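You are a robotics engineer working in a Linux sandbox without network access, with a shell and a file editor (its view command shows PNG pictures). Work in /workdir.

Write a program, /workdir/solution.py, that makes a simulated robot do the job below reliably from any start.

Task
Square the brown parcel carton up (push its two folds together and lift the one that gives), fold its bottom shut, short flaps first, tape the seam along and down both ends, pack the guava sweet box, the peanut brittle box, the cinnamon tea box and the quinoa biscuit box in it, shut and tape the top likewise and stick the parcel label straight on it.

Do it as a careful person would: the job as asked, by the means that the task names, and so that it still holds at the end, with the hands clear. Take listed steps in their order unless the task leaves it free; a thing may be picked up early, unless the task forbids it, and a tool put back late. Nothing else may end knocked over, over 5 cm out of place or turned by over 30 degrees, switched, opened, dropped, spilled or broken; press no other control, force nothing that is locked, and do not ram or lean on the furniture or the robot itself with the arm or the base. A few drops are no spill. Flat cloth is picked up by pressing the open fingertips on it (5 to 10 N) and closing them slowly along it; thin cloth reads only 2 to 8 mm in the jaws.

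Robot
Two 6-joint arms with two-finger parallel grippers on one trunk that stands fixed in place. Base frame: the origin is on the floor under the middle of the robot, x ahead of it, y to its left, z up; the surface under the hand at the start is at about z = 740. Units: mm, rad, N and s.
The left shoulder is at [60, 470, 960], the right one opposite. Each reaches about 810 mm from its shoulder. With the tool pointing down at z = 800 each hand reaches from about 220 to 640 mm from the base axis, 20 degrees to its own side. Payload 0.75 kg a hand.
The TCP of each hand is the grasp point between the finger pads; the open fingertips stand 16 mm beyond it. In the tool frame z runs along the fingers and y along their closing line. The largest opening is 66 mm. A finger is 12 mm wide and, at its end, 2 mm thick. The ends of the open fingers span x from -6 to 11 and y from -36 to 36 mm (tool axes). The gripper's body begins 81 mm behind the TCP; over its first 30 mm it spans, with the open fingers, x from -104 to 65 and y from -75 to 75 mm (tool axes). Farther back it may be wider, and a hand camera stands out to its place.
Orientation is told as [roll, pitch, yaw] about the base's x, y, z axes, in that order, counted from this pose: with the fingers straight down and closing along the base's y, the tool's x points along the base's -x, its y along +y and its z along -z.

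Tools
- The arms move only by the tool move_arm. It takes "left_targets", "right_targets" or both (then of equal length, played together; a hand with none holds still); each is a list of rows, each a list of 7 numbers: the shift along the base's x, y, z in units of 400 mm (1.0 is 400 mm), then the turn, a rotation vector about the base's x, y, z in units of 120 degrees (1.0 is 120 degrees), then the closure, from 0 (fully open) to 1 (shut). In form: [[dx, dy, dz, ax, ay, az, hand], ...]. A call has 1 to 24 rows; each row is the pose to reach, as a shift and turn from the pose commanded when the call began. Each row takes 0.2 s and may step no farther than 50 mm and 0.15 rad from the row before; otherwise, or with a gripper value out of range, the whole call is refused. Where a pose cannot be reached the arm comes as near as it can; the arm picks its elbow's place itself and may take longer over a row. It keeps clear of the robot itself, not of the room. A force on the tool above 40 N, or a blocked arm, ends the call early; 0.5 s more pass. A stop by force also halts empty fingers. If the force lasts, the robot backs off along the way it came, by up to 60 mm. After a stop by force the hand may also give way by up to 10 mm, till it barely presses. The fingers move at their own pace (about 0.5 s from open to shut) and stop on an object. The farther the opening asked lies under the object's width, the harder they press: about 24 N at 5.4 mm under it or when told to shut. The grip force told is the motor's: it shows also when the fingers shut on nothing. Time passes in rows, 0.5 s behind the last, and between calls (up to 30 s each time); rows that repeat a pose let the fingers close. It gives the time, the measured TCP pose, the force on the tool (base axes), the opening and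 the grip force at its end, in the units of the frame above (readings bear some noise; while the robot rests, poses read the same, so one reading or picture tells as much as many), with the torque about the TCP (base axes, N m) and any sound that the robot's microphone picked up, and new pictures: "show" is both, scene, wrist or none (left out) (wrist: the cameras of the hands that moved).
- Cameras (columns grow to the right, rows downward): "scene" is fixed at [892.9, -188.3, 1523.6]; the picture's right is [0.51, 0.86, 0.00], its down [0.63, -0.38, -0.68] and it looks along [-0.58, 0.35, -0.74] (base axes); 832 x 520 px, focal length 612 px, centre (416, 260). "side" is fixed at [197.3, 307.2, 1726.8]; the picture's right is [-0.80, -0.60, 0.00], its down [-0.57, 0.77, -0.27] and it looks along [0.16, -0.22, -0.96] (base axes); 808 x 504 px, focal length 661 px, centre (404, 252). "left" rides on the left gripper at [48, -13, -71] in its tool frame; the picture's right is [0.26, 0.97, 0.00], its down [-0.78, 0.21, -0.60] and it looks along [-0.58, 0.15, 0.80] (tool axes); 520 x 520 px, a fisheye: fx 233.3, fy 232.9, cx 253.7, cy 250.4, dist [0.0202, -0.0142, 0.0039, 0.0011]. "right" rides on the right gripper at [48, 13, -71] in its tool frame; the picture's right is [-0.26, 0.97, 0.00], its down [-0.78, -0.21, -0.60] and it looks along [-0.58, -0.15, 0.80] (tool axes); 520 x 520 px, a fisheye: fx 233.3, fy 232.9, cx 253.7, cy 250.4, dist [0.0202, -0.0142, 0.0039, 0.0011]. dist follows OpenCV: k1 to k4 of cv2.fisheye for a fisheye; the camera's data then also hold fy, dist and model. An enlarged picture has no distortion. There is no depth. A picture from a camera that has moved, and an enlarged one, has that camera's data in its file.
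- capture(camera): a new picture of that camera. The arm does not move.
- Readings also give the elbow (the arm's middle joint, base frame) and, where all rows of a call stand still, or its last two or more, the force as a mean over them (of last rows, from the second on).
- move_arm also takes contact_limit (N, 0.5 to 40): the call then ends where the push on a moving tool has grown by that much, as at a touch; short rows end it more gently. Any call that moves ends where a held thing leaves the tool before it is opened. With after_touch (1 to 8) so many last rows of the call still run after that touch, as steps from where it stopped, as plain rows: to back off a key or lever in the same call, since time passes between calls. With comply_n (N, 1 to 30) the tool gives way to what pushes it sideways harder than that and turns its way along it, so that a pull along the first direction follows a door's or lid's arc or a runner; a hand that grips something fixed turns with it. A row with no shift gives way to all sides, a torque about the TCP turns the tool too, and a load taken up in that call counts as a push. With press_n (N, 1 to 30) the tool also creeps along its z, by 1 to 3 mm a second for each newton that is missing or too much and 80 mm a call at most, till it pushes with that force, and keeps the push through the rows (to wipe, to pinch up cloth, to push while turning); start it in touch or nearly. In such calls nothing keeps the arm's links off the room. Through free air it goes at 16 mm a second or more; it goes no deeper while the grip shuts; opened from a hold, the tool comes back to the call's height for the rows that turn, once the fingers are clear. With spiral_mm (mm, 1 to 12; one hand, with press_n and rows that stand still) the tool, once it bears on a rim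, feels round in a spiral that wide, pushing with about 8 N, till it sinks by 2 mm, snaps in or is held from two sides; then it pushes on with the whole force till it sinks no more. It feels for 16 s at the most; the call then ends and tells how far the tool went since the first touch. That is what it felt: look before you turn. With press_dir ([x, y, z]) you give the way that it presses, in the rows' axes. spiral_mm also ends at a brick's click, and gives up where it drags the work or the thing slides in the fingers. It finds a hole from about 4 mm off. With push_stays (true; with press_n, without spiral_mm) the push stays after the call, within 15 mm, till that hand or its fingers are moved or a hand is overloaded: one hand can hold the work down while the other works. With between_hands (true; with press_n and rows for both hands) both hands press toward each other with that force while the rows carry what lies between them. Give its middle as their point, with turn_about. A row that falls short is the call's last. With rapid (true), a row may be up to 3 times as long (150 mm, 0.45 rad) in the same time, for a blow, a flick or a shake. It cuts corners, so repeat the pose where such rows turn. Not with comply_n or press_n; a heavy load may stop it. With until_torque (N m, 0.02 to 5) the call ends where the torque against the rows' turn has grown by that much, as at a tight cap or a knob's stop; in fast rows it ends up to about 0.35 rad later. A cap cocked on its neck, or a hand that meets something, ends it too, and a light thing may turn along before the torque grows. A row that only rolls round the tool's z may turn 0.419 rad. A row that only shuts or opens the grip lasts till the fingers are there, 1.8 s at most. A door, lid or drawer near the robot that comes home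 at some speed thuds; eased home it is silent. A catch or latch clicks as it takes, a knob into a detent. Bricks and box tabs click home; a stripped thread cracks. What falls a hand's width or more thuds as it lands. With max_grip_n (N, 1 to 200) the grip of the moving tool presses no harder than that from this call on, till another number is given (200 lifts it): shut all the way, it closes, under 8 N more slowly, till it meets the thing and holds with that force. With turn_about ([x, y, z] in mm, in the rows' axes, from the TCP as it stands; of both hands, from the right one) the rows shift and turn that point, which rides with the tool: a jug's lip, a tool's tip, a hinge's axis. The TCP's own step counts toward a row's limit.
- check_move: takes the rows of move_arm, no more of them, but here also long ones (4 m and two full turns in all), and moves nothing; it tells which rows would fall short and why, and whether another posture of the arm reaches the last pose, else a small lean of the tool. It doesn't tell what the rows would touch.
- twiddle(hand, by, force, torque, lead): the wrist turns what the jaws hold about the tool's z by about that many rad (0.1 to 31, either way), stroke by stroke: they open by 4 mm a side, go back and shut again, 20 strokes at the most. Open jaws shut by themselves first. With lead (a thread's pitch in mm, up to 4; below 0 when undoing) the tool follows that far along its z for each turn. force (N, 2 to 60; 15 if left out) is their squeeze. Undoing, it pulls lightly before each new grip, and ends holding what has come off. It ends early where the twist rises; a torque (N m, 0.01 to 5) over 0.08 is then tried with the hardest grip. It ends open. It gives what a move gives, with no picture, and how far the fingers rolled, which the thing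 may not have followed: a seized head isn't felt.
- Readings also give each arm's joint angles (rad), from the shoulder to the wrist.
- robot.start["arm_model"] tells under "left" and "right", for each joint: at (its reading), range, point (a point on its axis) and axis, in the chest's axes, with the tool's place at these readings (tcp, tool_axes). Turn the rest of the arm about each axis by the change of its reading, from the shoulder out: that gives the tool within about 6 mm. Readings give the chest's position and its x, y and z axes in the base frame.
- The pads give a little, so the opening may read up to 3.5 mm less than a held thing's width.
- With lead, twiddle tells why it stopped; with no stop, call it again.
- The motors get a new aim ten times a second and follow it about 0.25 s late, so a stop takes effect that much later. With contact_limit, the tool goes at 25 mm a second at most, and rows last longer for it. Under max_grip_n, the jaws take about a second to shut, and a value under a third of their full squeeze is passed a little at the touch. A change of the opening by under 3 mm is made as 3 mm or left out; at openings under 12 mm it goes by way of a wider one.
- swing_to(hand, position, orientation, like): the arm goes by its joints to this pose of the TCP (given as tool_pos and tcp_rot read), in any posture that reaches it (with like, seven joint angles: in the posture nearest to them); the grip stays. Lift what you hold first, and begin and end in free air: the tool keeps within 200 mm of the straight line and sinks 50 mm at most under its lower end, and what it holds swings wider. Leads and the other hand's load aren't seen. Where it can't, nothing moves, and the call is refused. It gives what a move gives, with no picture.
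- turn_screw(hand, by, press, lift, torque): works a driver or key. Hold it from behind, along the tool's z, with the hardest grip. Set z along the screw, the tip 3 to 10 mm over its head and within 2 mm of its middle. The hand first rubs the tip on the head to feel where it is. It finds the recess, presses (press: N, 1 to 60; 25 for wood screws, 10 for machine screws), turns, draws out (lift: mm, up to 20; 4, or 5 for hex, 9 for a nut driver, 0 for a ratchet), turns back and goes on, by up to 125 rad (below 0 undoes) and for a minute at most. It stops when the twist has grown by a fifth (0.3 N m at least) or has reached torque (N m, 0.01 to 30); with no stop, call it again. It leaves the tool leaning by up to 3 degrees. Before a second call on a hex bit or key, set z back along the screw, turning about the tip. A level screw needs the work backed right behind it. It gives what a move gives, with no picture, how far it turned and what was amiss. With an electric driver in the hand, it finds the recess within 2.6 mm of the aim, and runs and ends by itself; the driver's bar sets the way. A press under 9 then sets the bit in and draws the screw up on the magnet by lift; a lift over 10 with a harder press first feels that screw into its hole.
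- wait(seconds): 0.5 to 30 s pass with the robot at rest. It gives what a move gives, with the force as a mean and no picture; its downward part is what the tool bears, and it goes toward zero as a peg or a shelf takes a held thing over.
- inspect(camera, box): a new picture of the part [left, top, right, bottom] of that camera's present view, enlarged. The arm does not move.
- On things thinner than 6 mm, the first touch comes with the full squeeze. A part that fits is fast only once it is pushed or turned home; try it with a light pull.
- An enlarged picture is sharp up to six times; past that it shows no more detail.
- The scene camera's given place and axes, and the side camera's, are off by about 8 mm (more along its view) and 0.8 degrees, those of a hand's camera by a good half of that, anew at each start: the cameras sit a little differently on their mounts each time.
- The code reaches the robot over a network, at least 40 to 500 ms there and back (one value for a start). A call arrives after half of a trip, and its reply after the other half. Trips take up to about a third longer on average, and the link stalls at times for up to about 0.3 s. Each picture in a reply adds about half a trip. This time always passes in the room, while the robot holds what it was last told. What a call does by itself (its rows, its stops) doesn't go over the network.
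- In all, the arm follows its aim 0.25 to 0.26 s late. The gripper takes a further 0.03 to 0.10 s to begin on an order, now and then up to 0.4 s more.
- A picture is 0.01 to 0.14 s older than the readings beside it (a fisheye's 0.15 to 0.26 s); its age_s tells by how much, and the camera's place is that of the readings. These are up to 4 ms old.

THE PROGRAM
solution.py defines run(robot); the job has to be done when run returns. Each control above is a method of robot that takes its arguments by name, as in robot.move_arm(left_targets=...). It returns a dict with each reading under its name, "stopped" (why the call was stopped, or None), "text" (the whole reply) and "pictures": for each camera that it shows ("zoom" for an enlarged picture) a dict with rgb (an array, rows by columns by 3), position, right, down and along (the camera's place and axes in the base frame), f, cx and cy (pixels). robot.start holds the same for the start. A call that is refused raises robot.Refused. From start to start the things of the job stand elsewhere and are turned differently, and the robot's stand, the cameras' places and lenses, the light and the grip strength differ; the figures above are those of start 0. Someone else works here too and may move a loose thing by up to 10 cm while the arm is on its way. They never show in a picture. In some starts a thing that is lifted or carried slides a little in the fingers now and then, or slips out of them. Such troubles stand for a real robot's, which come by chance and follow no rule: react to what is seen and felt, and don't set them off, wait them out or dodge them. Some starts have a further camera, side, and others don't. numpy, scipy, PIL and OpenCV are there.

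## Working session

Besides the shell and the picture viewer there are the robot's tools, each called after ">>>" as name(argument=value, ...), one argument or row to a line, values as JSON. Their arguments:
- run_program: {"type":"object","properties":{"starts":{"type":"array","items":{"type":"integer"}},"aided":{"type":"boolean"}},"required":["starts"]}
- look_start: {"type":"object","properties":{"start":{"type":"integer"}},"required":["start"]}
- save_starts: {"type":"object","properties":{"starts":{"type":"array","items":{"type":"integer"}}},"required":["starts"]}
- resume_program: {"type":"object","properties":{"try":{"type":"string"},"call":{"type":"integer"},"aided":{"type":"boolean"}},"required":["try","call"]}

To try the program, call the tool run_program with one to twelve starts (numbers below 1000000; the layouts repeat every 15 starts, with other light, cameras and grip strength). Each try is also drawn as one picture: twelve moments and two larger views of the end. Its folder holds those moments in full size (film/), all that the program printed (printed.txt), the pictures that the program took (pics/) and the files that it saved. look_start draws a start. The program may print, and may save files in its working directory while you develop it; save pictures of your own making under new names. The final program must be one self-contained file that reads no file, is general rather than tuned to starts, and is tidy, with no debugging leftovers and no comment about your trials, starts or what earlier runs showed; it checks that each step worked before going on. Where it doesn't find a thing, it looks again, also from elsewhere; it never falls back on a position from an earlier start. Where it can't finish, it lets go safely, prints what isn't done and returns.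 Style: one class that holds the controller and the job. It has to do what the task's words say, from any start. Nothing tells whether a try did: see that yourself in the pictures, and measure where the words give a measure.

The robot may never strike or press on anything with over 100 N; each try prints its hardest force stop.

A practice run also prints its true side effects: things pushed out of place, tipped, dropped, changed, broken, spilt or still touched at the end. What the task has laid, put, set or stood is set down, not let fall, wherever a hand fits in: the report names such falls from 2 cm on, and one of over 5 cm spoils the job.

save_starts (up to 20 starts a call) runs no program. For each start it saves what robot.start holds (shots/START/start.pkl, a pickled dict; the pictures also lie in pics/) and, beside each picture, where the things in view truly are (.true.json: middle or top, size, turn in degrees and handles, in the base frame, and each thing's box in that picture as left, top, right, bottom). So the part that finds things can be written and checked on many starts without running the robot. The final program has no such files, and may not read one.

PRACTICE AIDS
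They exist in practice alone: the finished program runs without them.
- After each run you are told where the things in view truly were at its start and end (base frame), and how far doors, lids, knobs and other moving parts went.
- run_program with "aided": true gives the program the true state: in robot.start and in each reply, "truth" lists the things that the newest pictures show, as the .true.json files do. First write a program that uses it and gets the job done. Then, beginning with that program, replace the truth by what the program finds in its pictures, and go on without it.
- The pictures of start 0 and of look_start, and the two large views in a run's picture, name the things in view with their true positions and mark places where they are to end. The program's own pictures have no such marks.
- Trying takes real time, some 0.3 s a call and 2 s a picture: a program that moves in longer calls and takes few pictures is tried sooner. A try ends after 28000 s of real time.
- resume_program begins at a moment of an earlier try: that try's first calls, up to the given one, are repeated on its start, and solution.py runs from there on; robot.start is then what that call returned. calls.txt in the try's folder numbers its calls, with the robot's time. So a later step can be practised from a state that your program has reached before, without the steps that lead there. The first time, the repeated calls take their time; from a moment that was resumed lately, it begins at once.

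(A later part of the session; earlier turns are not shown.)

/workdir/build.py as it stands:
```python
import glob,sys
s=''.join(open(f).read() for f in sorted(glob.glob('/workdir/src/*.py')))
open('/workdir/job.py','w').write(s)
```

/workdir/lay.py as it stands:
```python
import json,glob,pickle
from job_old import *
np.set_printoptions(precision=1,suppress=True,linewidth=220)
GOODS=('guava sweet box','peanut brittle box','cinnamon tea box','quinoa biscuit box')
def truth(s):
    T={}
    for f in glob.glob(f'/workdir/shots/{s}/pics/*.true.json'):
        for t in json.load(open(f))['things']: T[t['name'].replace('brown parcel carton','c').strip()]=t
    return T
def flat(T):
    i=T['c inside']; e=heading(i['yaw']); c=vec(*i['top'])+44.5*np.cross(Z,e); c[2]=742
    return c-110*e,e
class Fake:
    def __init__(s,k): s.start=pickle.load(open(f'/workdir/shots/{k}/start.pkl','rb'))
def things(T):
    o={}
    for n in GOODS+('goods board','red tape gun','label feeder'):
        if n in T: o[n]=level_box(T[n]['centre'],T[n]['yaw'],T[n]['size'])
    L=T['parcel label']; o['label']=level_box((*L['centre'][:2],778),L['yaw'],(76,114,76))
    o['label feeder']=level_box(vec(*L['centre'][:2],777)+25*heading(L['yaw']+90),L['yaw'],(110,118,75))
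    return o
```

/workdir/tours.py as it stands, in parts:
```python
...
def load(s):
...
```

```bash
cd /workdir; cat src/50_pack.py src/60_run.py dv.py
```

```text
    # ------------------------------------------------------------------ packing

    @staticmethod
    def by_box(box, form, up=0.0, aside=0 * Z, grip=None):
        """The waypoint at which a hand holds a box: form is its lean, the end it faces and its shift from the middle."""
        lean, end, shift = form
        along, top = end * box.axes[:, 0], box.axes[:, 2]
        R = tool_axes(along * np.tan(np.radians(lean)) - top, x=along)
        return reaching(box.centre - shift * along + (box.half[2] - 20) * top + up * Z + aside, R, FINGERTIP * Z, grip=grip)

    def box_at(self, name, place, foot):
        return level_box(placed(place, (foot + GOODS[name][2] / 2) * Z), place[2], GOODS[name])

    def slot(self, name, form):
        """The waypoints that lower a box, tilted clear of the flaps, into its quarter of the carton."""
        far, left = list(product((1, -1), (1, -1)))[list(GOODS).index(name)]
        place, half = self.places["carton"], vec(*GOODS[name]) / 2
        M = turn(Z, place[2]) @ turn(Y, -21 * far)
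        foot = placed(place, vec(19 * far, 48 * left, CARTON_FLOOR))
        box = Box(foot + M @ vec(far * half[1], 0, half[2]), M @ turn(Z, 90 * left), half)
        return [self.by_box(box, (form[0], 1, form[2]), up, out * far * heading(place[2]))
                for up, out in ((205, -10), (140, -10), (105, 5), (85, 5), (55, -4), (35, -4), (12, 0), (-1, 0))]

    def carry(self, hand, name, box, form, steps):
        """Takes a box and sets it down along some waypoints."""
        grasp = [self.by_box(box, form, 60, grip=OPEN), self.by_box(box, form)]
        self.travel(hand, grasp)
        self.confirm(name, [hand])
        self.move(**{hand: grasp[1]}, pace=12, dwell=2)
        width = GOODS[name][1]
        self.grasp(hand, name, width - 7, width + 5, grasp, max_grip_n=8)
        del self.things[name]
        ends = [box.centre + end * (box.half[0] - 20) * box.axes[:, 0] for end in (1, -1)]
        self.load[hand] = np.c_[(ends - grasp[1].p) @ grasp[1].R, (32, 32)]
        self.move(**{hand: self.by_box(box, form, 60)}, pace=15)
        self.travel(hand, steps)
        self.move(**{hand: steps[1:-1]}, pace=12, dwell=1)
        self.move(**{hand: steps[-1]}, pace=4, dwell=2)
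        self.release(hand, 1 - (width + 7) / 66)
        self.move(**{hand: [Step(steps[-1].p + 30 * Z), steps[0]]}, pace=15)

    def pack(self, name):
        """Brings a box a step nearer to its place in the carton. Tells whether it is there."""
        self.locate("carton")
        if not self.centred(PACKING, "left"):
            return False
        finder = "left" if self.places[name][1] > 20 else "right"
        self.make_way(HANDS[finder == "left"])
        foot = (BOARD, 0.0)[self.locate(name, [goods_shape(name, BOARD), goods_shape(name, 0.0)], [finder])]
        box, forms = self.box_at(name, self.places[name], foot), [(10, 1, 12), (10, -1, 12)]

        def room(hand, box, form):
            return self.room(hand, [self.by_box(box, form, 60), self.by_box(box, form)], (name, *HANDS), OPEN, True, 0)

        form = max(forms, key=lambda form: room("left", box, form))
        if room("left", box, form) < 5:
            self.hand_over(name, box, lambda box: max(room("left", box, form) for form in forms), room)
            return False
        self.make_way("right")
        self.carry("left", name, box, form, self.slot(name, form))
        self.packed.append(name)
        return True

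    def hand_over(self, name, box, suits, room):
        """The right hand sets a box down where the left one can take it."""
        spots = [vec(*spot) for spot in product((385, 410), (90, 70, 110, 50), (100, 70, 130))]
        spots = [spot for spot in spots if self.free_space(name, spot, goods_shape(name, 0.0)) > 8]
        boxes = [(spot, self.box_at(name, spot, 0.0)) for spot in spots]
        boxes = [(suits(there), spot, there) for spot, there in boxes]
        best = -np.inf, None
        for shift, lean, end in product((0, 16, -16), (0, 15, -15, 28, -28), (1, -1)):
            here = room("right", box, (lean, end, shift))
            for (fits, spot, there), other in product(boxes, (1, -1)):
                if min(here, fits, 8) > best[0]:
                    score = min(here, fits, 8, room("right", there, (lean, other, shift)))
                    best = max(best, (score, ((lean, end, shift), spot, there, (lean, other, shift))), key=lambda t: t[0])
        if best[0] < 0:
            raise Trouble(f"neither hand can take the {name}")
        form, spot, there, last = best[1]
        self.make_way("left")
        self.carry("right", name, box, form, [self.by_box(there, last, up) for up in (60, 12, -1)])
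        self.note(name, spot, goods_shape(name, 0.0))

    # ------------------------------------------------------------------ label

    @staticmethod
    def label_pinch(form, pitch):
        """The tool's orientation in the label's frame: form is the hand, its skew (degrees) and its upper finger."""
        return turn(Y, pitch) @ tool_axes(heading(form[1]), y=form[2] * Z)

    def label_taking(self, form):
        place = self.places["label"]
        R, spot = turn(Z, place[2]) @ self.label_pinch(form, 15), placed(place, vec(-43, 0, LABEL_HEIGHT))
        return ([reaching(spot - back * R[:, 2] + up * Z, R, grip=0.55) for back, up in ((50, 10), (25, 0), (0, 0))]
                + [reaching(spot - back * heading(place[2]) + up * Z, R) for back, up in ((10, 3), (40, 15), (45, 110))])

    def label_laying(self, form):
        way = side_of(form[0])
        return [self.touch(vec(LABEL_SPOT, way * y, z), turn(Z, 90 * way) @ self.label_pinch(form, pitch))
                for y, z, pitch in ((-27, 90, 15), (-27, 50, 15), (-35, 32, 20), (-40, 17, 26), (-43, 11, 28),
                                    (-85, 10, 28), (-130, 60, 28))]

    def stick_label(self):
        """One hand draws the label off its feeder and lays it on the top, while the other pins it there."""
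        self.locate("carton")
        self.make_way("left")
        self.locate("label", hands=["right"])

        def room(form):
            return min(20, self.ease(form[0], self.label_laying(form))[0],
                       self.room(form[0], self.label_taking(form), ("label", *HANDS), 0.55)) - 0.3 * abs(form[1])

        form = max(product(HANDS, range(-30, 31, 5), (1, -1)), key=room)
        hand, other, steps = form[0], HANDS[form[0] == "left"], self.label_taking(form)
        self.make_way(other)
        self.travel(hand, steps)
        self.confirm("label", [hand])
        self.move(**{hand: steps[1:3]}, pace=8, dwell=2)
        self.grasp(hand, "label", -1.0, 4.0)
        self.load[hand] = np.array([[*(self.label_pinch(form, 15).T @ vec(x, y, -0.5 * x)), 25]
                                    for x, y in product((35, 80), (-20, 20))])
        for step, pace in zip(steps[3:], (2, 5, 15)):
            self.move(**{hand: step}, pace=pace)
        steps = self.label_laying(form)
        self.travel(hand, steps)
        self.move(**{hand: steps[1]}, pace=12)
        self.move(**{hand: steps[2:5]}, pace=3, dwell=2)
        self.load[hand] = np.zeros((0, 4))
        pin = self.pressing(other, vec(LABEL_SPOT, 35 * side_of(hand), 0))
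        self.travel(other, pin)
        self.move(**{other: pin[1:]}, pace=6, dwell=2)
        self.release(hand, 0.8)
        self.move(**{hand: steps[5]}, pace=3)
        self.move(**{hand: steps[6]}, pace=15)
        self.move(**{other: [pin[1], pin[0]]}, pace=15)
        self.make_way("right")
        for x, y in product((23, -23), (45, 0, -45)):
            press = self.pressing("left", vec(LABEL_SPOT + x, y * np.sign(x), 0), 30)
            self.travel("left", press)
            self.move(press[1:], pace=6, dwell=2)
            self.move([press[1], press[0]], pace=15)
        return True

    def pressing(self, hand, spot, above=50.0):
        """The waypoints with which the shut fingertips press on a spot of the top."""
        def path(form):
            return [self.touch(spot + up * Z, slanted(*form), -force * Z, SHUT) for up, force in ((above, 0), (12, 0), (2, 7))]

        forms = product((15, 35, 55, 62, 68), [side_of(hand) * way for way in (90, 75, 60)], (180, 0, 90, 270))
        return path(self.choose(hand, path, forms, skip=("carton",), grip=SHUT))

    # ------------------------------------------------------------------ the job

    def grasp(self, hand, name, least, most, origin=None, **options):
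        self.move(**{hand: Step(grip=SHUT)}, dwell=6, **options)
        if not least <= self.width(hand) <= most:
            raise Trouble(f"the {hand} hand has missed the {name}")
        self.holding[hand] = Held(name, self.width(hand), -self.aimed(hand)[1][2], origin)

    def release(self, hand, grip):
        self.holding.pop(hand, None)
        self.load[hand] = np.zeros((0, 4))
        self.move(**{hand: Step(grip=grip)}, dwell=3, max_grip_n=200)

    def put_back(self, hand):
        """Sets what a hand holds down where it was taken."""
        name, width, _, (above, grasp) = self.holding[hand]
        self.travel(hand, [above._replace(grip=None), grasp])
        self.move(**{hand: grasp._replace(p=grasp.p + Z, push=0 * Z)}, pace=6, dwell=2)
        self.release(hand, max(OPEN, 1 - (width + 24) / 66))
        self.move(**{hand: above._replace(grip=None)}, pace=15)
        self.note(name, self.places[name], self.shapes[name])

    def make_way(self, hand):
        self.travel(hand, [Step(vec(300, -400 * side_of(hand), 1100), DOWN, OPEN)])

    def withdraw(self):
        """After a mishap: the hands go back the way they came, and put back what they still hold."""
        trail, self.trail = self.trail, []
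        for rows in reversed(trail):
            ends = {h: np.argmin([np.abs(q - self.aim[h]).max() for q, _, _ in path]) for h, path in rows.items()}
            self.play({h: path[max(ends.values())::-1] + path[:1] for h, path in rows.items()}, {})

    def until(self, step, tries):
        """Repeats a step till it tells that its work is done."""
        reason, mishaps = "it does not come out right", 0
        while tries > 0 and mishaps < 5:
            try:
                if step():
                    return
                tries -= 1
            except Trouble as trouble:
                reason, mishaps = str(trouble), mishaps + 1
                self.withdraw()
        raise Trouble(reason)

    def steps(self):
        """What has to be done, the step that does it and how often that may be taken."""
        def shut(end):
            return [(f"fold the {end}'s short flaps", self.fold_short, 6),
                    *((f"crease the {end}'s {h} flap", lambda h=h: self.crease_short(h), 3) for h in HANDS),
                    (f"fold the {end}'s long flaps", self.fold_long, 6), (f"tape the {end}", self.tape, 5)]

        return [("find the things", self.survey, 2), ("square the carton", self.square, 10),
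                ("stand it bottom up", lambda: self.stand_up(tube_shape(84), INVERTED, STATION), 5), *shut("bottom"),
                ("lay it on its side", self.tip_over, 4),
                ("stand it upright", lambda: self.stand_up(tube_shape(90, 179.0), UPRIGHT, PACKING), 5),
                *((f"pack the {name}", lambda name=name: self.pack(name), 8) for name in GOODS), *shut("top"),
                ("stick the label on", self.stick_label, 3)]

    def work(self):
        steps = self.steps()
        for done, (_, step, tries) in enumerate(steps):
            try:
                self.until(step, tries)
            except Trouble as trouble:
                print(f"Stopped, since {trouble}. Not done:", "; ".join(what for what, *_ in steps[done:]))
                break
        for h in HANDS:
            self.make_way(h)


def run(robot):
    ParcelPacker(robot).work()
"""dev wrapper: logging, checkpoints, truth"""
import sys,time,pickle,os,glob,copy,traceback
sys.path.insert(0,'/workdir')
from job import *
np.set_printoptions(precision=1,suppress=True,linewidth=220)
DRY=bool(os.environ.get('DRY'))
NOCK=('robot','t0','T','strict')
def true_place(T,name):
    if name=='gun':
        g=T.get('red tape gun'); return g and vec(*(g['centre']+turn(Z,g['yaw'])@vec(-86.5,-17,0))[:2],g['yaw'])
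    if name=='label':
        g=T.get('parcel label'); return g and vec(*g['centre'][:2],g['yaw']+90)
    if name in GOODS:
        g=T.get(name); return g and vec(*g['centre'][:2],g['yaw'])
    th=next((T[k]['now'] if 'back' not in k else 180-T[k]['now'] for k in('c left wall','c right wall','c back wall') if k in T),90); t=np.radians(th)
    s=vec(-np.cos(t),np.sin(t),0); o=vec(np.sin(t),np.cos(t),0)
    mid={'front':-75*s-2*Y,'back':75*s+2*Y,'left':110*X+2*o,'right':-110*X-2*o}; m=[];w=[]
    for k,p in mid.items():
        n='c' if k=='front' else f'c {k} wall'
        if n in T: m.append(p); w.append(T[n]['centre'])
        for e,sg in(('top',1),('bottom',-1)):
            n=f'c {k} {e} flap'
            if n in T: m.append(p+sg*Z*(50.5 if k in('front','back') else 47)); w.append(T[n]['pivot'])
    if len(m)<3: return None
    m=np.array(m); w=np.array(w,float); R=Rotation.align_vectors(w-w.mean(0),m-m.mean(0))[0].as_matrix()
    return vec(*(w.mean(0)-R@m.mean(0))[:2],bearing(R[:,0])-90)
def angles(T):
    g=lambda k:('%.0f'%T[k]['now'] if k in T else '?')
    return f"wall {g('c left wall')}/{g('c right wall')} "+' '.join(e[0]+':'+','.join(g(f'c {w} {e} flap') for w in('left','right','front','back')) for e in('bottom','top'))
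class D(ParcelPacker):
    strict=True
    def __init__(s,robot,ck=None):
        s.t0=time.time(); s.T={}; s.ncall=0; s.stage=0; super().__init__(robot)
        if ck:
            f=ck if ck.endswith(('.ck','.pkl')) else None
            for g in ([] if f else glob.glob(f'/workdir/runs/*/{ck}*.ck')):
                r=pickle.load(open(g,'rb'))['reading']
                if np.abs(vec(*r['left_tool_pos'],*r['right_tool_pos'])-vec(*robot.start['left_tool_pos'],*robot.start['right_tool_pos'])).max()<.6 and abs(r['clock']-robot.start['clock'])<1.5: f=g
            print('resume',f); st=pickle.load(open(f,'rb')); s.__dict__.update(st[2] if f.endswith('pkl') else st); s.reading=robot.start
    def say(s,*a): print(f'{s.ncall:4d}',*a)
    def call(s,name,**a):
        r=super().call(name,**a); s.ncall+=1
        if name!='capture': s.T={}
        for t in r.get('truth') or []: s.T[t['name'].replace('brown parcel carton','c').strip()]=t
        if r.get('stopped'): s.say('!!',r['stopped'])
        heard=[l for l in r.get('text','').split('\n') if 'heard' in l]
        if name=='move_arm':
            with open('moves.txt','a') as f:
                fr=sys._getframe(1)
                while fr.f_code.co_name in('play','move','call'): fr=fr.f_back
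                print(s.ncall,fr.f_code.co_name,fr.f_lineno,*heard,end=' ',file=f)
            s.pending=[h for h in HANDS if h+'_targets' in a]
        return r
    def play(s,rows,options):
        try: super().play(rows,options)
        finally:
            with open('jl.pkl','ab') as f:
                for h in rows: pickle.dump((s.ncall,h,s.aim[h],s.slack[h],s.push[h],s.trim[h],s.joints(h),len(s.load[h]),sys._getframe(2).f_code.co_name,np.array([r[0] for r in rows[h]])),f)
            with open('moves.txt','a') as f:
                M=turn(Z,-s.places['carton'][2]) if 'carton' in s.places else np.eye(3); o=placed(s.places.get('carton',(0,0,0)),s.rim*Z)
                for h in rows:
                    p,R=s.pose(h); print('|',h[0],M@(p+R@TIP-o),'lag',M@s.lag(h),'F',M@vec(*s.reading[h+'_wrist_force']),'w',s.width(h),end=' ',file=f)
                print(file=f)
    def look(s,hand):
        v=super().look(hand); v['n']=s.ncall
        ok,png=cv2.imencode('.png',v['rgb'][...,::-1])
        pickle.dump(({k:x for k,x in v.items() if k!='rgb'},png,s.state(),dict(s.T)),open(f'view{s.ncall:04d}.pkl','wb')); return v
    def peek(s,tag,save=False):
        r=s.call('capture',camera='scene'); t=true_place(s.T,'carton'); o=''
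        if t is not None:
            M=turn(Z,-t[2])
            for h in HANDS: p,R=s.pose(h); o+=f' {h[0]} {M@(p+R@TIP-placed(t,s.rim*Z))}'
        s.say(tag,t,angles(s.T),o)
        if save: cv2.imwrite(f'{tag}.png',r['pictures']['scene']['rgb'][...,::-1])
    def state(s): return {k:v for k,v in s.__dict__.items() if k not in NOCK}|{'reading':{k:v for k,v in s.reading.items() if k not in('pictures','truth')}}
    def find(s,name,views,shapes,radius=130.0):
        pickle.dump((name,[v['n'] for v in views],shapes,radius,s.state(),dict(s.T),sys._getframe(1).f_code.co_name),open(f'find{s.ncall:04d}{name[:2]}.pkl','wb'))
        old=s.places[name]; i=super().find(name,views,shapes,radius); t=true_place(s.T,name); e=''
        if t is not None: e=s.places[name]-t; e[2]=wrap(e[2],180)
        s.say(' ',sys._getframe(1).f_code.co_name[:4],name[:6],i,s.places[name],'moved',s.places[name]-old,'err',e,'q%.0f s%.0f'%(100*s.quality,100*s.share),angles(s.T) if name=='carton' and s.T else '')
        return i
    def slide(s,g): s.say('  slide',s.places['carton'],g); super().slide(g)
    def push_folds(s,a,k): s.say('  folds',s.places['carton'],a,k); super().push_folds(a,k)
    def see_gun(s):
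        try: super().see_gun()
        finally: s.say('  hold',s.hold,'%.0f'%s.quality,s.gun_error())
    def tape_shows(s,view,end):
        r=super().tape_shows(view,end); s.say('  tape',r.all(),*np.round(100*s.bands).astype(int)); return r
    def gun_error(s):
        g=s.T.get('red tape gun')
        if not g: return '?'
        p,R=s.pose('left'); o,a=gun_in_hand(s.hold); c,h=((R@a).T@(vec(*t)-p-R@o)-m for t,m in((g['centre'],vec(86.5,17,29)),(g['handles'][0],vec(0,0,29))))
        return f'handle {h} centre {c}'
    def withdraw(s):
        s.say('TROUBLE',sys.exc_info()[1],[(f.name,f.lineno) for f in traceback.extract_tb(sys.exc_info()[2])][1:4])
        if s.strict and not any(k in str(sys.exc_info()[1]) for k in('moved','not give')): raise StopIteration
        super().withdraw()
    def go(s,last=99):
        steps=s.steps(); what='end'
        try:
            while s.stage<min(len(steps),last):
                what,step,tries=steps[s.stage]; s.say(f'== {s.stage} {what} t={s.reading["clock"]:.0f}/{time.time()-s.t0:.0f}')
                if not DRY: pickle.dump(s.state(),open(f's{s.stage:02d}_{s.ncall}.ck','wb'))
                s.until(step,tries); s.stage+=1
            if not DRY: pickle.dump(s.state(),open(f's{s.stage:02d}_{s.ncall}.ck','wb'))
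            if s.stage==len(steps): [s.make_way(h) for h in HANDS]
        except (Trouble,StopIteration) as e: s.say('FAILED',what,e)
        s.say('END stage',s.stage,f't={s.reading["clock"]:.0f}')
def quiet(robot,ck=None,last=99,strict=True,cls=None):
    """runs with the log in log.txt and only its gist printed"""
    import contextlib
    with open('log.txt','w',buffering=1) as f, contextlib.redirect_stdout(f):
        try: d=(cls or D)(robot,ck); d.strict=strict; d.go(last)
        except Exception: traceback.print_exc(file=f)
    L=open('log.txt').read().split('\n'); print('\n'.join(l[:200] for l in L if any(k in l for k in('TROUBLE','FAILED','END','Error','!!'))))
```

```bash
cd /workdir; grep -h '!!' runs/07[0-4]_*/log.txt | cut -c1-330 | sort -k3 | head -12; sed -n '/== 7/,$p' runs/074_start13/log.txt | cut -c1-170 | head -120; cat dryall.sh; cat dry.py
```

```text
 310 !! stopped in row 1 (left hand): the held thing left the tool; the commanded pose is now the measured one
 540 !! stopped in row 9 (left hand): the held thing left the tool; the commanded pose is now the measured one
 173 == 7 tape the bottom t=409/456
 177   loca carton 1 [422.  256.5 -13. ] moved [ 0.   1.2 -0.2] err [ 1.   1.5 -0.6] q69 s98 wall 89/89 b:88,88,48,53 t:?,-0,-1,?
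 179   loca gun 0 [440.  524.5  11. ] moved [0.2 4.  1. ] err [ 1.1  4.1 -1. ] q90 s87 
 182   conf gun 0 [437.8 517.5  11.8] moved [-2.2 -7.   0.8] err [-1.2 -2.9 -0.2] q89 s95 
 189   hold [ 9.5  1.  55.  -3.2] 7140 handle [-1.7 -3.4  0.4] centre [4.  1.8 3.1]
 195   hold [ 9.5  1.5 54.5 -3.8] 7102 handle [-1.5 -2.7 -1. ] centre [4.1 4.  1.7]
 208   hold [ 8.8  1.  54.5 -3.9] 6740 handle [-3.  -5.4 -4.1] centre [ 2.5  1.6 -1.1]
 232   loca carton 0 [423.  255.8 -12.1] moved [ 1.  -0.8  0.9] err [ 2.8  0.2 -0. ] q72 s98 wall 89/89 b:90,90,90,90 t:?,0,-0,?
 234   tape False 48 45 40 39 30 26 18 10 2 1 6 10 14 16 19 20 20 19 17 13 5
 234   tape True 77 78 76 81
 236   tape True 82 85 86 88 89 91 94 94 94 93 91 91 90 90 91 90 88 87 84 83 80
 236   tape True 87 84 83 84
 236 == 8 lay it on its side t=583/642
 240   loca carton 0 [423.5 258.2 -12.6] moved [ 0.5  2.5 -0.5] err [ 3.3  2.7 -0.5] q72 s98 wall 89/89 b:90,90,90,90 t:?,0,-0,?
 256   loca carton 1 [426.5 260.2 -11.2] moved [3.  2.  1.4] err [3.  3.  1.6] q62 s97 wall 89/89 b:90,90,90,90 t:0,0,-0,1
 256 == 9 stand it upright t=635/691
 260   loca carton 0 [426.8 259.8 -11.8] moved [ 0.2 -0.5 -0.5] err [3.2 2.6 1.1] q61 s97 wall 89/89 b:90,?,90,90 t:0,0,-0,1
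 265   conf carton 0 [425.8 253.8 -18.2] moved [-1.  -6.  -6.5] err [ 2.2 -3.5 -5.4] q69 s94 wall 89/89 b:?,90,90,90 t:0,0,-0,1
 277   loca carton 1 [433.  326.5 -11.1] moved [ 3.  -1.5  0.9] err [3.2 2.7 0.3] q67 s98 wall 89/89 b:?,90,?,90 t:0,-0,-0,1
 277 == 10 pack the guava sweet box t=683/735
 281   loca carton 0 [431.8 326.5 -11.6] moved [-1.2  0.  -0.5] err [ 2.   2.7 -0.2] q69 s98 wall 89/89 b:?,90,?,90 t:0,-0,-0,1
 284   loca guava  1 [ 458.8 -311.5   86.9] moved [12.5 -0.2 -1.8] err [11.8 -0.5 -1.1] q57 s44 
 288   conf guava  0 [ 444.5 -311.    88.5] moved [-14.2   0.5   1.6] err [-2.5  0.   0.5] q79 s82 
 288 TROUBLE the guava sweet box has moved [('<lambda>', 1573), ('pack', 1422), ('hand_over', 1446)]
 293   loca carton 0 [432.8 327.2 -11.1] moved [1.  0.8 0.5] err [3.  3.5 0.3] q68 s98 wall 89/89 b:?,90,?,90 t:0,-0,-0,1
 296   loca guava  1 [ 450.5 -311.2   87.1] moved [ 6.  -0.2 -1.4] err [ 3.5 -0.2 -0.9] q74 s78 
 300   conf guava  0 [ 445.  -311.2   88.2] moved [-5.5  0.   1.1] err [-2.  -0.2  0.2] q74 s87 
 313   loca carton 0 [432.5 326.8 -11.1] moved [-0.2 -0.5  0. ] err [2.7 3.  0.3] q68 s98 wall 89/89 b:?,90,?,90 t:0,-0,-0,1
 317   loca guava  1 [385.   69.2 100.4] moved [ 0.  -0.8  0.4] err [1.  0.2 0.4] q75 s74 
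 320   conf guava  0 [383.5  68.5  98.6] moved [-1.5 -0.8 -1.8] err [-0.5 -0.5 -1.4] q71 s95 
 329 == 11 pack the peanut brittle box t=808/853
 334   loca carton 0 [436.5 328.2 -11.6] moved [ 4.   1.5 -0.5] err [ 2.5  3.5 -0.7] q70 s94 wall 89/89 b:?,90,?,90 t:0,-0,-1,-1
 337   loca peanut 1 [ 459.8 -197.8   87.9] moved [ 9.5  1.5 -0.2] err [ 8.8  1.2 -0.1] q60 s69 
 341   conf peanut 0 [ 448.5 -198.    87.8] moved [-11.2  -0.2  -0.1] err [-2.5  1.  -0.2] q84 s92 
 341 TROUBLE the peanut brittle box has moved [('<lambda>', 1573), ('pack', 1422), ('hand_over', 1446)]
 346   loca carton 0 [436.5 326.8 -10.8] moved [ 0.  -1.5  0.9] err [2.5 2.  0.1] q67 s94 wall 89/89 b:?,90,?,90 t:0,-0,-1,-1
 349   loca peanut 1 [ 456.5 -197.5   88. ] moved [8.  0.5 0.2] err [5.5 1.5 0. ] q66 s71 
 352   conf peanut 0 [ 450.5 -199.5   88.4] moved [-6.  -2.   0.4] err [-0.5 -0.5  0.4] q78 s89 
 367   loca carton 0 [436.  328.5 -11.5] moved [-0.5  1.8 -0.8] err [ 2.   3.7 -0.6] q70 s95 wall 89/89 b:?,90,?,90 t:0,-0,-1,-1
 371   loca peanut 1 [385.   96.   97.9] moved [ 0.   6.  -2.1] err [0.  1.  0.9] q89 s75 
 374   conf peanut 0 [384.5  94.   97.4] moved [-0.5 -2.  -0.5] err [-0.5 -1.   0.4] q78 s86 
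 383 == 12 pack the cinnamon tea box t=952/985
 388   loca carton 0 [437.5 326.5 -10.5] moved [ 1.5 -2.   1. ] err [2.7 2.5 0.1] q71 s93 wall 89/89 b:?,90,90,90 t:0,-0,-1,-1
 391   loca cinnam 1 [ 373.2 -307.5   90.2] moved [13.   0.8  1.9] err [12.2  0.5  2.2] q52 s81 
 395   conf cinnam 0 [ 357.8 -307.8   88. ] moved [-15.5  -0.2  -2.2] err [-3.2  0.2  0. ] q80 s96 
 395 TROUBLE the cinnamon tea box has moved [('<lambda>', 1573), ('pack', 1422), ('hand_over', 1446)]
 400   loca carton 0 [437.5 325.5 -10.5] moved [ 0. -1.  0.] err [2.8 1.5 0.1] q70 s93 wall 89/89 b:?,90,?,90 t:0,-0,-1,-1
 403   loca cinnam 1 [ 366.5 -307.    90.1] moved [8.8 0.8 2.1] err [5.5 1.  2.1] q73 s80 
 407   conf cinnam 0 [ 358.8 -308.    87.4] moved [-7.8 -1.  -2.8] err [-2.2  0.  -0.6] q77 s96 
 407 TROUBLE the cinnamon tea box has moved [('<lambda>', 1573), ('pack', 1422), ('hand_over', 1446)]
 412   loca carton 0 [437.8 326.  -10.5] moved [0.2 0.5 0. ] err [3.  2.  0.1] q69 s93 wall 89/89 b:?,90,?,90 t:0,-0,-1,-1
 415   loca cinnam 1 [ 372.2 -307.5   92.5] moved [13.5  0.5  5.1] err [11.2  0.5  4.5] q46 s81 
 419   conf cinnam 0 [ 358.2 -308.2   88.5] moved [-14.   -0.8  -4. ] err [-2.8 -0.2  0.5] q79 s96 
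 419 TROUBLE the cinnamon tea box has moved [('<lambda>', 1573), ('pack', 1422), ('hand_over', 1446)]
 424   loca carton 0 [437.5 327.5 -10.8] moved [-0.2  1.5 -0.2] err [ 2.8  3.5 -0.1] q71 s93 wall 89/89 b:?,90,?,90 t:0,-0,-1,-1
 427   loca cinnam 1 [ 365.2 -307.2   88.1] moved [ 7.   1.  -0.4] err [4.2 0.8 0.1] q80 s80 
 431   conf cinnam 0 [ 359.2 -307.8   87.9] moved [-6.  -0.5 -0.2] err [-1.8  0.2 -0.1] q77 s96 
 444   loca carton 0 [438.  326.8 -10.8] moved [ 0.5 -0.8  0. ] err [ 3.3  2.7 -0.1] q70 s93 wall 89/89 b:?,90,?,90 t:0,-0,-1,-1
 448   loca cinnam 1 [387.  72. 102.] moved [2. 2. 2.] err [1. 0. 2.] q74 s82 
 451   conf cinnam 0 [385.   71.   99.5] moved [-2.  -1.  -2.5] err [-1.  -1.  -0.5] q70 s90 
 460 == 13 pack the quinoa biscuit box t=1143/1153
 465   loca carton 0 [441.2 326.2 -10.8] moved [ 3.2 -0.5  0. ] err [3.  2.3 0.1] q70 s91 wall 89/89 b:?,90,?,90 t:0,-0,-1,-1
 468   loca quinoa 1 [ 370.  -193.8   88.5] moved [5.8 2.  0.4] err [5.  2.2 0.5] q73 s80 
 471   conf quinoa 0 [ 364.5 -195.5   88. ] moved [-5.5 -1.8 -0.5] err [-0.5  0.5  0. ] q71 s91 
 486   loca carton 0 [441.2 326.8 -10.6] moved [0.  0.5 0.1] err [3.  2.8 0.2] q70 s91 wall 89/89 b:?,90,?,90 t:0,-0,-1,-1
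 490   loca quinoa 1 [386.   94.5  97.6] moved [ 1.   4.5 -2.4] err [ 0.  -0.5  0.6] q85 s90 
 493   conf quinoa 0 [385.5  93.2  96.4] moved [-0.5 -1.2 -1.2] err [-0.5 -1.8 -0.6] q71 s91 
 502 == 14 fold the top's short flaps t=1257/1258
 508   loca carton 0 [444.8 322.5  -9. ] moved [ 3.5 -4.2  1.6] err [2.8 1.7 0.2] q69 s89 wall 89/89 b:?,90,90,90 t:0,-0,-2,-1
 518   loca carton 0 [416.5 258.8 -10.8] moved [1.5 0.8 1.2] err [ 2.2 -0.   0.7] q71 s90 wall 89/89 b:?,90,?,90 t:-0,-0,-1,-1
 532   loca carton 1 [417.  261.2 -11.5] moved [ 0.5  2.5 -0.8] err [ 2.7  2.5 -0.1] q71 s91 wall 89/89 b:?,90,?,90 t:47,48,-1,-1
 532 == 15 crease the top's left flap t=1339/1328
 536   loca carton 0 [416.5 261.5 -11.4] moved [-0.5  0.2  0.1] err [2.2 2.7 0.1] q69 s92 wall 89/89 b:?,90,?,90 t:47,48,-1,-1
 540 !! stopped in row 9 (left hand): the held thing left the tool; the commanded pose is now the measured one
 540 TROUBLE a move was cut short (stopped in row 9 (left hand): the held thing left the tool; the commanded pose is now the measured one) [('<lambda>', 1566), ('crease_s
 540 FAILED crease the top's left flap 
 540 END stage 15 t=1355
cd /workdir; python3 build.py && OMP_NUM_THREADS=1 python3 dry.py "$@" > /tmp/dry.txt; awk '/^---/{s=$3} /TROUBLE/{print s,$0} /END/{e=e" "s":"$4} END{print e}' /tmp/dry.txt | cut -c1-220
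awk '/^---/{s=$3} /near/{k=$4" "$5" "$6" "$7" "$8; if(last[k]!=s){n[k]=n[k]" "s}; last[k]=s; if(!(k in m)||$3<m[k])m[k]=$3} END{for(k in n)print k,"min",m[k],"in",n[k]}' /tmp/dry.txt | sort
import os,sys,io,contextlib
os.environ['DRY']='1'
from dv import *
import lay
from multiprocessing import Pool
class Dry(D):
    def joints(s,h): return s.aim[h] if hasattr(s,'aim') and h in s.aim else s.read_joints(h)
    def sync(s,h): pass
    def look(s,h): return dict(hand=h)
    def tour(s): s.move(*(Step(vec(330,-300*side_of(h),1040),DOWN,joints=True) for h in HANDS)); return []
    def find(s,name,views,shapes,radius=130.):
        if s.stage==0: p=true_place(s.T0,name); p[2]=wrap(p[2],180); s.note(name,p,shapes[0]); return 0
        if name=='carton' and JIT: s.note(name,s.places[name]+s.rng.uniform(-1,1,3)*JIT*vec(1,1,.4),s.shapes[name])
        return next((i for i,x in enumerate(shapes) if x.shape==s.shapes[name].shape and np.allclose(x,s.shapes[name])),len(shapes)-1)
    def confirm(s,*a): pass
    def see_gun(s): pass
    def tape_shows(s,v,e): return np.ones(len(e),bool)
    def width(s,h): return 66*(1-s.grip[h])
    def grasp(s,h,name,*a,**k): s.move(**{h:Step(grip=1-(a[0]+a[1])/132)}); s.holding[h]=Held(name,40,-s.aimed(h)[1][2],a[2] if len(a)>2 else None)
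    def play(s,rows,options):
        s.ncall+=1; worst=(999,'',''); lim=(999,)
        for i in range(len(next(iter(rows.values())))):
            for h,path in rows.items(): s.aim[h],s.grip[h],s.push[h]=path[i]
            for h in rows:
                worst=min(worst,(*min((g,n) for n,g in s.clearances(h,s.aim[h],skip=('carton',),fingers=False).items()),h)); q=s.aim[h]
                lim=min(lim,(150*np.minimum(q-JOINT_RANGE[:,0],JOINT_RANGE[:,1]-q).min(),'lim',h),(605.9-np.linalg.norm(s.arm_chain(h,q)[0][3]-s.shoulder(h)),'reach',h))
        fr=sys._getframe(1)
        while fr.f_code.co_name in('play','move','call'): fr=fr.f_back
        for w in (worst,lim):
            if w[0]<8 and not (w[1] in('table','board') and len(s.load[w[2]])) and w[1]!='tilt' and not (w[1]=='label' and fr.f_code.co_name=='stick_label') and not (w[1]=='gun' and fr.f_code.co_name in('take_gun','grasp','release','put_back')): s.say('   near %.0f'%w[0],*w[1:],fr.f_code.co_name,fr.f_lineno)
        s.reading=dict(s.reading,clock=s.reading['clock']+.2*(i+1)+1.0,left_wrist_torque=[0,0,0])
        if 'tape_right'==fr.f_code.co_name and np.linalg.norm(s.push['left'][:2])>5: s.reading['left_wrist_torque']=list(-.5*s.pose('left')[1][:,2])
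JIT=float(os.environ.get('JIT',0))
def one(k):
    f=(glob.glob(f'/workdir/runs/054_start{k}/views.pkl')+glob.glob(f'/workdir/runs/011_start{k}/views.pkl'))[0]
    o=io.StringIO()
    with contextlib.redirect_stdout(o):
        R=lay.Fake(k); R.Refused=KeyError; d=Dry(R); d.T0=pickle.load(open(f,'rb'))[4]; d.rng=np.random.default_rng(k); d.go(int(os.environ.get('LAST',99)))
    return o.getvalue()
if __name__=='__main__':
    ks=[int(a) for a in sys.argv[1:]] or range(15)
    for k,o in zip(ks,Pool(2).map(one,ks)):
        print('--- start',k); print(o if len(ks)==1 else '\n'.join(l for l in o.split('\n') if '==' not in l and l))
```

```bash
cd /workdir; cat ed.py; python3 - <<'E'
import json,glob
f=sorted(glob.glob('shots/*/pics/*scene*.true.json'))[:3] or sorted(glob.glob('shots/**/*.true.json',recursive=True))[:3]
print(f)
d=json.load(open(f[0]))
for t in (d if isinstance(d,list) else d.get('things',d)):
    print({k:t[k] for k in t if k in('name','centre','size','yaw','top')})
E
grep -n "tape_left\|lift_off" runs/074_start0/moves.txt | cut -c1-210; ls runs/074_start13 | head -5; cat runs/074_start13/*.txt | grep -i "side effect" | head
```

```text
def sub(f,*pairs):
    f='/workdir/src/'+f if '/' not in f else f
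    s=open(f).read()
    for a,b in zip(pairs[::2],pairs[1::2]):
        assert s.count(a)==1,(f,a,s.count(a))
        s=s.replace(a,b)
    open(f,'w').write(s)
['shots/0/pics/000_scene.true.json', 'shots/1/pics/000_scene.true.json', 'shots/10/pics/000_scene.true.json']
{'name': 'guava sweet box', 'centre': [348.0, -59.0, 768.0], 'size': [80.0, 50.0, 38.0], 'yaw': -92.0}
{'name': 'brown parcel carton inside', 'top': [374.0, 258.0, 818.0], 'size': [208.0, 138.0], 'yaw': -56.0}
{'name': 'peanut brittle box', 'centre': [344.0, -171.0, 766.0], 'size': [75.0, 45.0, 35.0], 'yaw': -92.0}
{'name': 'cinnamon tea box', 'centre': [434.0, -62.0, 769.0], 'size': [70.0, 50.0, 40.0], 'yaw': -92.0}
{'name': 'quinoa biscuit box', 'centre': [430.0, -174.0, 767.0], 'size': [80.0, 45.0, 36.0], 'yaw': -92.0}
{'name': 'parcel label', 'centre': [548.0, -21.0, 815.0], 'size': [76.0, 114.0, 0.0], 'yaw': -96.0}
{'name': 'brown parcel carton left top flap', 'centre': [462.0, 359.0, 748.0]}
{'name': 'brown parcel carton left wall', 'centre': [391.0, 312.0, 748.0]}
{'name': 'brown parcel carton front top flap', 'centre': [485.0, 332.0, 742.0]}
{'name': 'goods board', 'centre': [389.0, -116.0, 744.0], 'size': [220.0, 170.0, 9.0], 'yaw': -92.0}
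{'name': 'brown parcel carton left bottom flap', 'centre': [321.0, 265.0, 748.0]}
{'name': 'brown parcel carton front bottom flap', 'centre': [337.0, 234.0, 742.0]}
{'name': 'brown parcel carton back top flap', 'centre': [568.0, 207.0, 751.0]}
{'name': 'brown parcel carton back wall', 'centre': [494.0, 158.0, 751.0]}
{'name': 'red tape gun', 'centre': [452.0, 592.0, 769.0], 'size': [307.0, 125.0, 58.0], 'yaw': -2.0}
{'name': 'brown parcel carton back bottom flap', 'centre': [420.0, 109.0, 751.0]}
169:231 tape_left 1329 | r [  0.7 -89.6  54.1] lag [ 0.7 -1.6  0.1] F [-4.2 -7.4 -0.1] w 62.9 
170:232 tape_left 1330 | r [ -0.5 -87.8   6.1] lag [-0.4  0.2  4. ] F [-1.  -3.  16.2] w 46.3 
171:233 tape_left 1333 | l [  8.  317.4   2.8] lag [-0.4 -0.8  1.3] F [-3.3 -4.4 -2.2] w 21.6 
172:235 tape_left 1335 heard: rip | l [  8.1 296.2   0.6] lag [-0.7  0.1 -0.7] F [ 2.5  9.  -7.1] w 21.6 
173:236 tape_left 1336 | l [  7.1 290.4  44.7] lag [-1.4 -5.5 -2.7] F [ 1.3  5.5 -7.9] w 21.8 
174:237 tape_left 1337 | l [  8.4 255.8 145.3] lag [-0.4  0.5  0.5] F [ 5.1  5.1 -3.6] w 21.8 
175:238 tape_left 1337 | l [  8.4 162.5 191.1] lag [-0.4  0.2 -1.8] F [ 1.9  1.2 -6.4] w 21.8 
176:239 tape_left 1338 heard: snap, rip | l [  7.1 161.6 182.9] lag [-1.8 -0.7 -0.2] F [4.  2.7 3.7] w 21.8 
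177:240 tape_left 1339 heard: rip | l [  5.1  77.  193.5] lag [-3.7  0.9  0.9] F [-2.2  0.9 -3.1] w 21.8 
178:241 tape_left 1339 heard: rip, rip, rip | l [  8.3  -3.2 193.4] lag [-0.5  2.8 -0.1] F [-3.4  3.1 -0.5] w 21.8 
179:242 lift_off 1320 | r [  -7.7 -125.    54.2] lag [-0.2  0.3 -2.8] F [ 4.3  9.4 -0.5] w 46.3 
196:260 lift_off 1320 | r [ -65.2 -113.1   55.6] lag [ 0.2 -0.7 -1.4] F [ 0.5 10.  -0.5] w 20.3 
219:290 tape_left 1329 | r [  0.5 -89.1  52.5] lag [ 0.5 -1.  -1.5] F [-4.4 -8.4  0. ] w 62.7 
220:291 tape_left 1330 | r [ -0.3 -88.4   6. ] lag [-0.3 -0.5  3.9] F [ 2.4  5.4 18.3] w 45.8 
221:292 tape_left 1333 | l [  9.7 319.9   3. ] lag [ 1.  -1.2  1.3] F [-3.4 -4.8 -1.8] w 21.6 
222:294 tape_left 1335 heard: rip | l [  8.  297.9  -0.1] lag [-0.8 -1.2 -1.8] F [ 1.7  7.5 -8. ] w 21.8 
223:295 tape_left 1336 | l [  8.2 293.2  43.6] lag [-0.3 -5.8 -4.1] F [ 2.   5.7 -8.9] w 21.8 
224:296 tape_left 1337 | l [  9.5 259.  146.2] lag [ 0.7  1.1 -0.4] F [ 4.9  5.7 -4.7] w 21.8 
225:297 tape_left 1337 | l [  9.5 163.6 195.3] lag [ 0.8 -0.2 -0.4] F [ 2.   0.9 -7. ] w 21.8 
226:298 tape_left 1338 heard: snap, rip | l [  8.1 165.9 184.7] lag [-0.7  2.  -1. ] F [2.2 4.3 3.7] w 21.8 
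227:299 tape_left 1339 heard: rip | l [  7.   77.2 195.5] lag [-1.8  0.4 -0.1] F [-4.   1.2 -3.6] w 21.8 
228:300 tape_left 1339 heard: rip, rip | l [  9.1  -3.  195.3] lag [ 0.2  2.3 -1.2] F [-3.2  2.1 -2.2] w 21.8 
229:301 lift_off 1320 heard: rip | r [  -7.9 -124.5   53. ] lag [ 0.   0.9 -4. ] F [ 4.5  9.1 -0.8] w 45.8 
246:319 lift_off 1320 | r [ -64.9 -112.2   54.4] lag [ 0.9  0.1 -2.5] F [ 0.5 10.7 -1.2] w 19.8 
269:349 tape_left 1329 | r [  0.5 -88.8  54.2] lag [ 0.6 -0.8  0.2] F [-3.6 -8.2 -0.1] w 62.9 
270:350 tape_left 1330 | r [  0.4 -88.7   6.2] lag [ 0.3 -0.7  4.1] F [ 1.7  2.4 16.7] w 46.0 
271:351 tape_left 1333 | l [  5.4 322.7   2.2] lag [-0.5 -1.   0.3] F [-2.3 -5.2 -1.8] w 21.6 
272:353 tape_left 1335 heard: rip | l [  6.4 298.   -1. ] lag [-0.1 -2.3 -2.7] F [ 3.8  9.9 -7.8] w 21.8 
273:354 tape_left 1336 | l [  6.5 294.2  43.2] lag [ 0.1 -6.  -4.6] F [ 1.5  5.7 -8.3] w 21.8 
274:355 tape_left 1337 | l [  8.  259.4 144.8] lag [ 1.5  0.5 -2.3] F [ 4.   5.1 -4.3] w 21.8 
275:356 tape_left 1337 | l [  7.5 165.5 193.4] lag [ 1.   1.  -3.2] F [ 0.6  1.5 -6. ] w 21.8 
276:357 tape_left 1338 heard: snap, rip | l [  5.8 165.7 185.6] lag [-0.8  1.1 -1. ] F [1.9 2.3 4.3] w 21.8 
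277:358 tape_left 1339 heard: rip | l [  6.   77.4 195.7] lag [-0.5  0.5 -1. ] F [-3.9  0.5 -4.2] w 21.8 
278:359 tape_left 1339 heard: rip, rip | l [  6.4  -2.  195.5] lag [-0.2  3.2 -2.1] F [-4.5  2.1 -1.1] w 21.8 
279:360 lift_off 1320 | r [  -8.7 -125.1   54.1] lag [-0.7  0.2 -2.9] F [ 4.8  9.1 -0.5] w 46.0 
296:378 lift_off 1320 | r [ -66.5 -112.4   54.4] lag [-0.5 -0.2 -2.6] F [ 0.1 11.9 -1.1] w 20.0 
319:408 tape_left 1329 | r [  0.6 -89.4  52.6] lag [ 0.6 -1.4 -1.3] F [-3.  -7.9 -0.1] w 62.9 
320:409 tape_left 1330 | r [ -0.1 -88.7   6. ] lag [-0.2 -0.8  3.9] F [ 1.8  5.6 18.3] w 46.0 
321:410 tape_left 1333 | l [  9.6 318.1   2.3] lag [ 1.3 -0.4  0.8] F [-3.7 -4.4 -1.3] w 21.6 
322:412 tape_left 1335 heard: rip | l [  8.4 295.6   1. ] lag [-0.4 -0.7 -0.5] F [ 3.4  9.  -8. ] w 21.8 
323:413 tape_left 1336 | l [  8.  291.5  43.7] lag [-0.5 -4.7 -3.7] F [ 1.3  5.  -8.6] w 21.8 
324:414 tape_left 1337 | l [  8.9 255.5 144.5] lag [ 0.1  0.1 -0.5] F [ 4.9  4.3 -4.4] w 21.8 
325:415 tape_left 1337 | l [  9.6 161.7 192.3] lag [ 0.8 -0.6 -0.9] F [ 1.5  1.6 -7. ] w 21.8 
326:416 tape_left 1338 heard: snap, rip | l [  8.  161.5 183. ] lag [-0.8 -0.9 -0.3] F [2.8 2.2 5.1] w 21.8 
327:417 tape_left 1339 heard: rip | l [  7.9  77.3 193.8] lag [-0.9  1.2  1. ] F [-4.4  0.1 -4.4] w 21.8 
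328:418 tape_left 1339 heard: rip, rip | l [  8.9  -3.5 193.7] lag [0.1 2.4 0. ] F [-3.6  2.7  0.1] w 21.8 
329:419 lift_off 1320 | r [  -8.8 -126.6   52.2] lag [-1.  -1.2 -4.7] F [ 4.8  9.9 -1.1] w 46.0 
346:437 lift_off 1320 | r [ -65.3 -112.9   54.3] lag [ 0.4 -0.6 -2.7] F [ 0.4 10.5 -1. ] w 20.0 
369:467 tape_left 1329 | r [  0.7 -87.5  55.4] lag [0.7 0.4 1.3] F [-2.9 -8.4  0.2] w 62.9 
370:468 tape_left 1330 | r [ -0.3 -87.2   5.9] lag [-0.4  0.7  3.8] F [ 1.8  3.2 17.2] w 46.0 
371:469 tape_left 1333 | l [  5.9 318.6  -1.6] lag [-0.9 -1.5 -3.2] F [-3.3 -4.2 -2.2] w 21.6 
372:471 tape_left 1335 | l [  5.5 298.3  -3.1] lag [-1.4 -0.4 -4.7] F [ 2.9  8.8 -6.9] w 21.8 
373:472 tape_left 1336 | l [  5.9 292.3  40.5] lag [-0.7 -6.3 -7.1] F [ 3.7  7.5 -8.5] w 21.8 
374:473 tape_left 1337 | l [  8.2 258.6 142.4] lag [ 1.4  1.1 -3.8] F [ 4.8  4.9 -5.1] w 21.8 
375:474 tape_left 1337 | l [  8.5 164.4 191.3] lag [ 1.8  0.6 -3.9] F [ 1.8  1.2 -6.9] w 21.8 
376:475 tape_left 1338 heard: rip | l [  7.6 165.9 183.9] lag [ 0.6  2.2 -1.4] F [1.9 2.5 4.4] w 21.8 
377:476 tape_left 1339 heard: rip | l [  6.6  78.  194.7] lag [-0.3  1.3 -0.5] F [-4.2  1.2 -0.2] w 21.8 
378:477 tape_left 1339 heard: rip, rip | l [ 10.6  -2.9 194.3] lag [ 3.6  2.5 -1.8] F [-2.8  2.6  2.8] w 21.8 
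379:478 lift_off 1320 | r [  -8.2 -124.5   55.7] lag [-0.3  0.8 -1.3] F [ 4.3  8.7 -1.4] w 46.0 
396:496 lift_off 1320 | r [ -63.9 -111.8   55.2] lag [ 1.9  0.4 -1.8] F [-0.2  9.7 -0.4] w 20.0 
calls.txt
film
film.png
find0030ca.pkl
find0030ci.pkl
```

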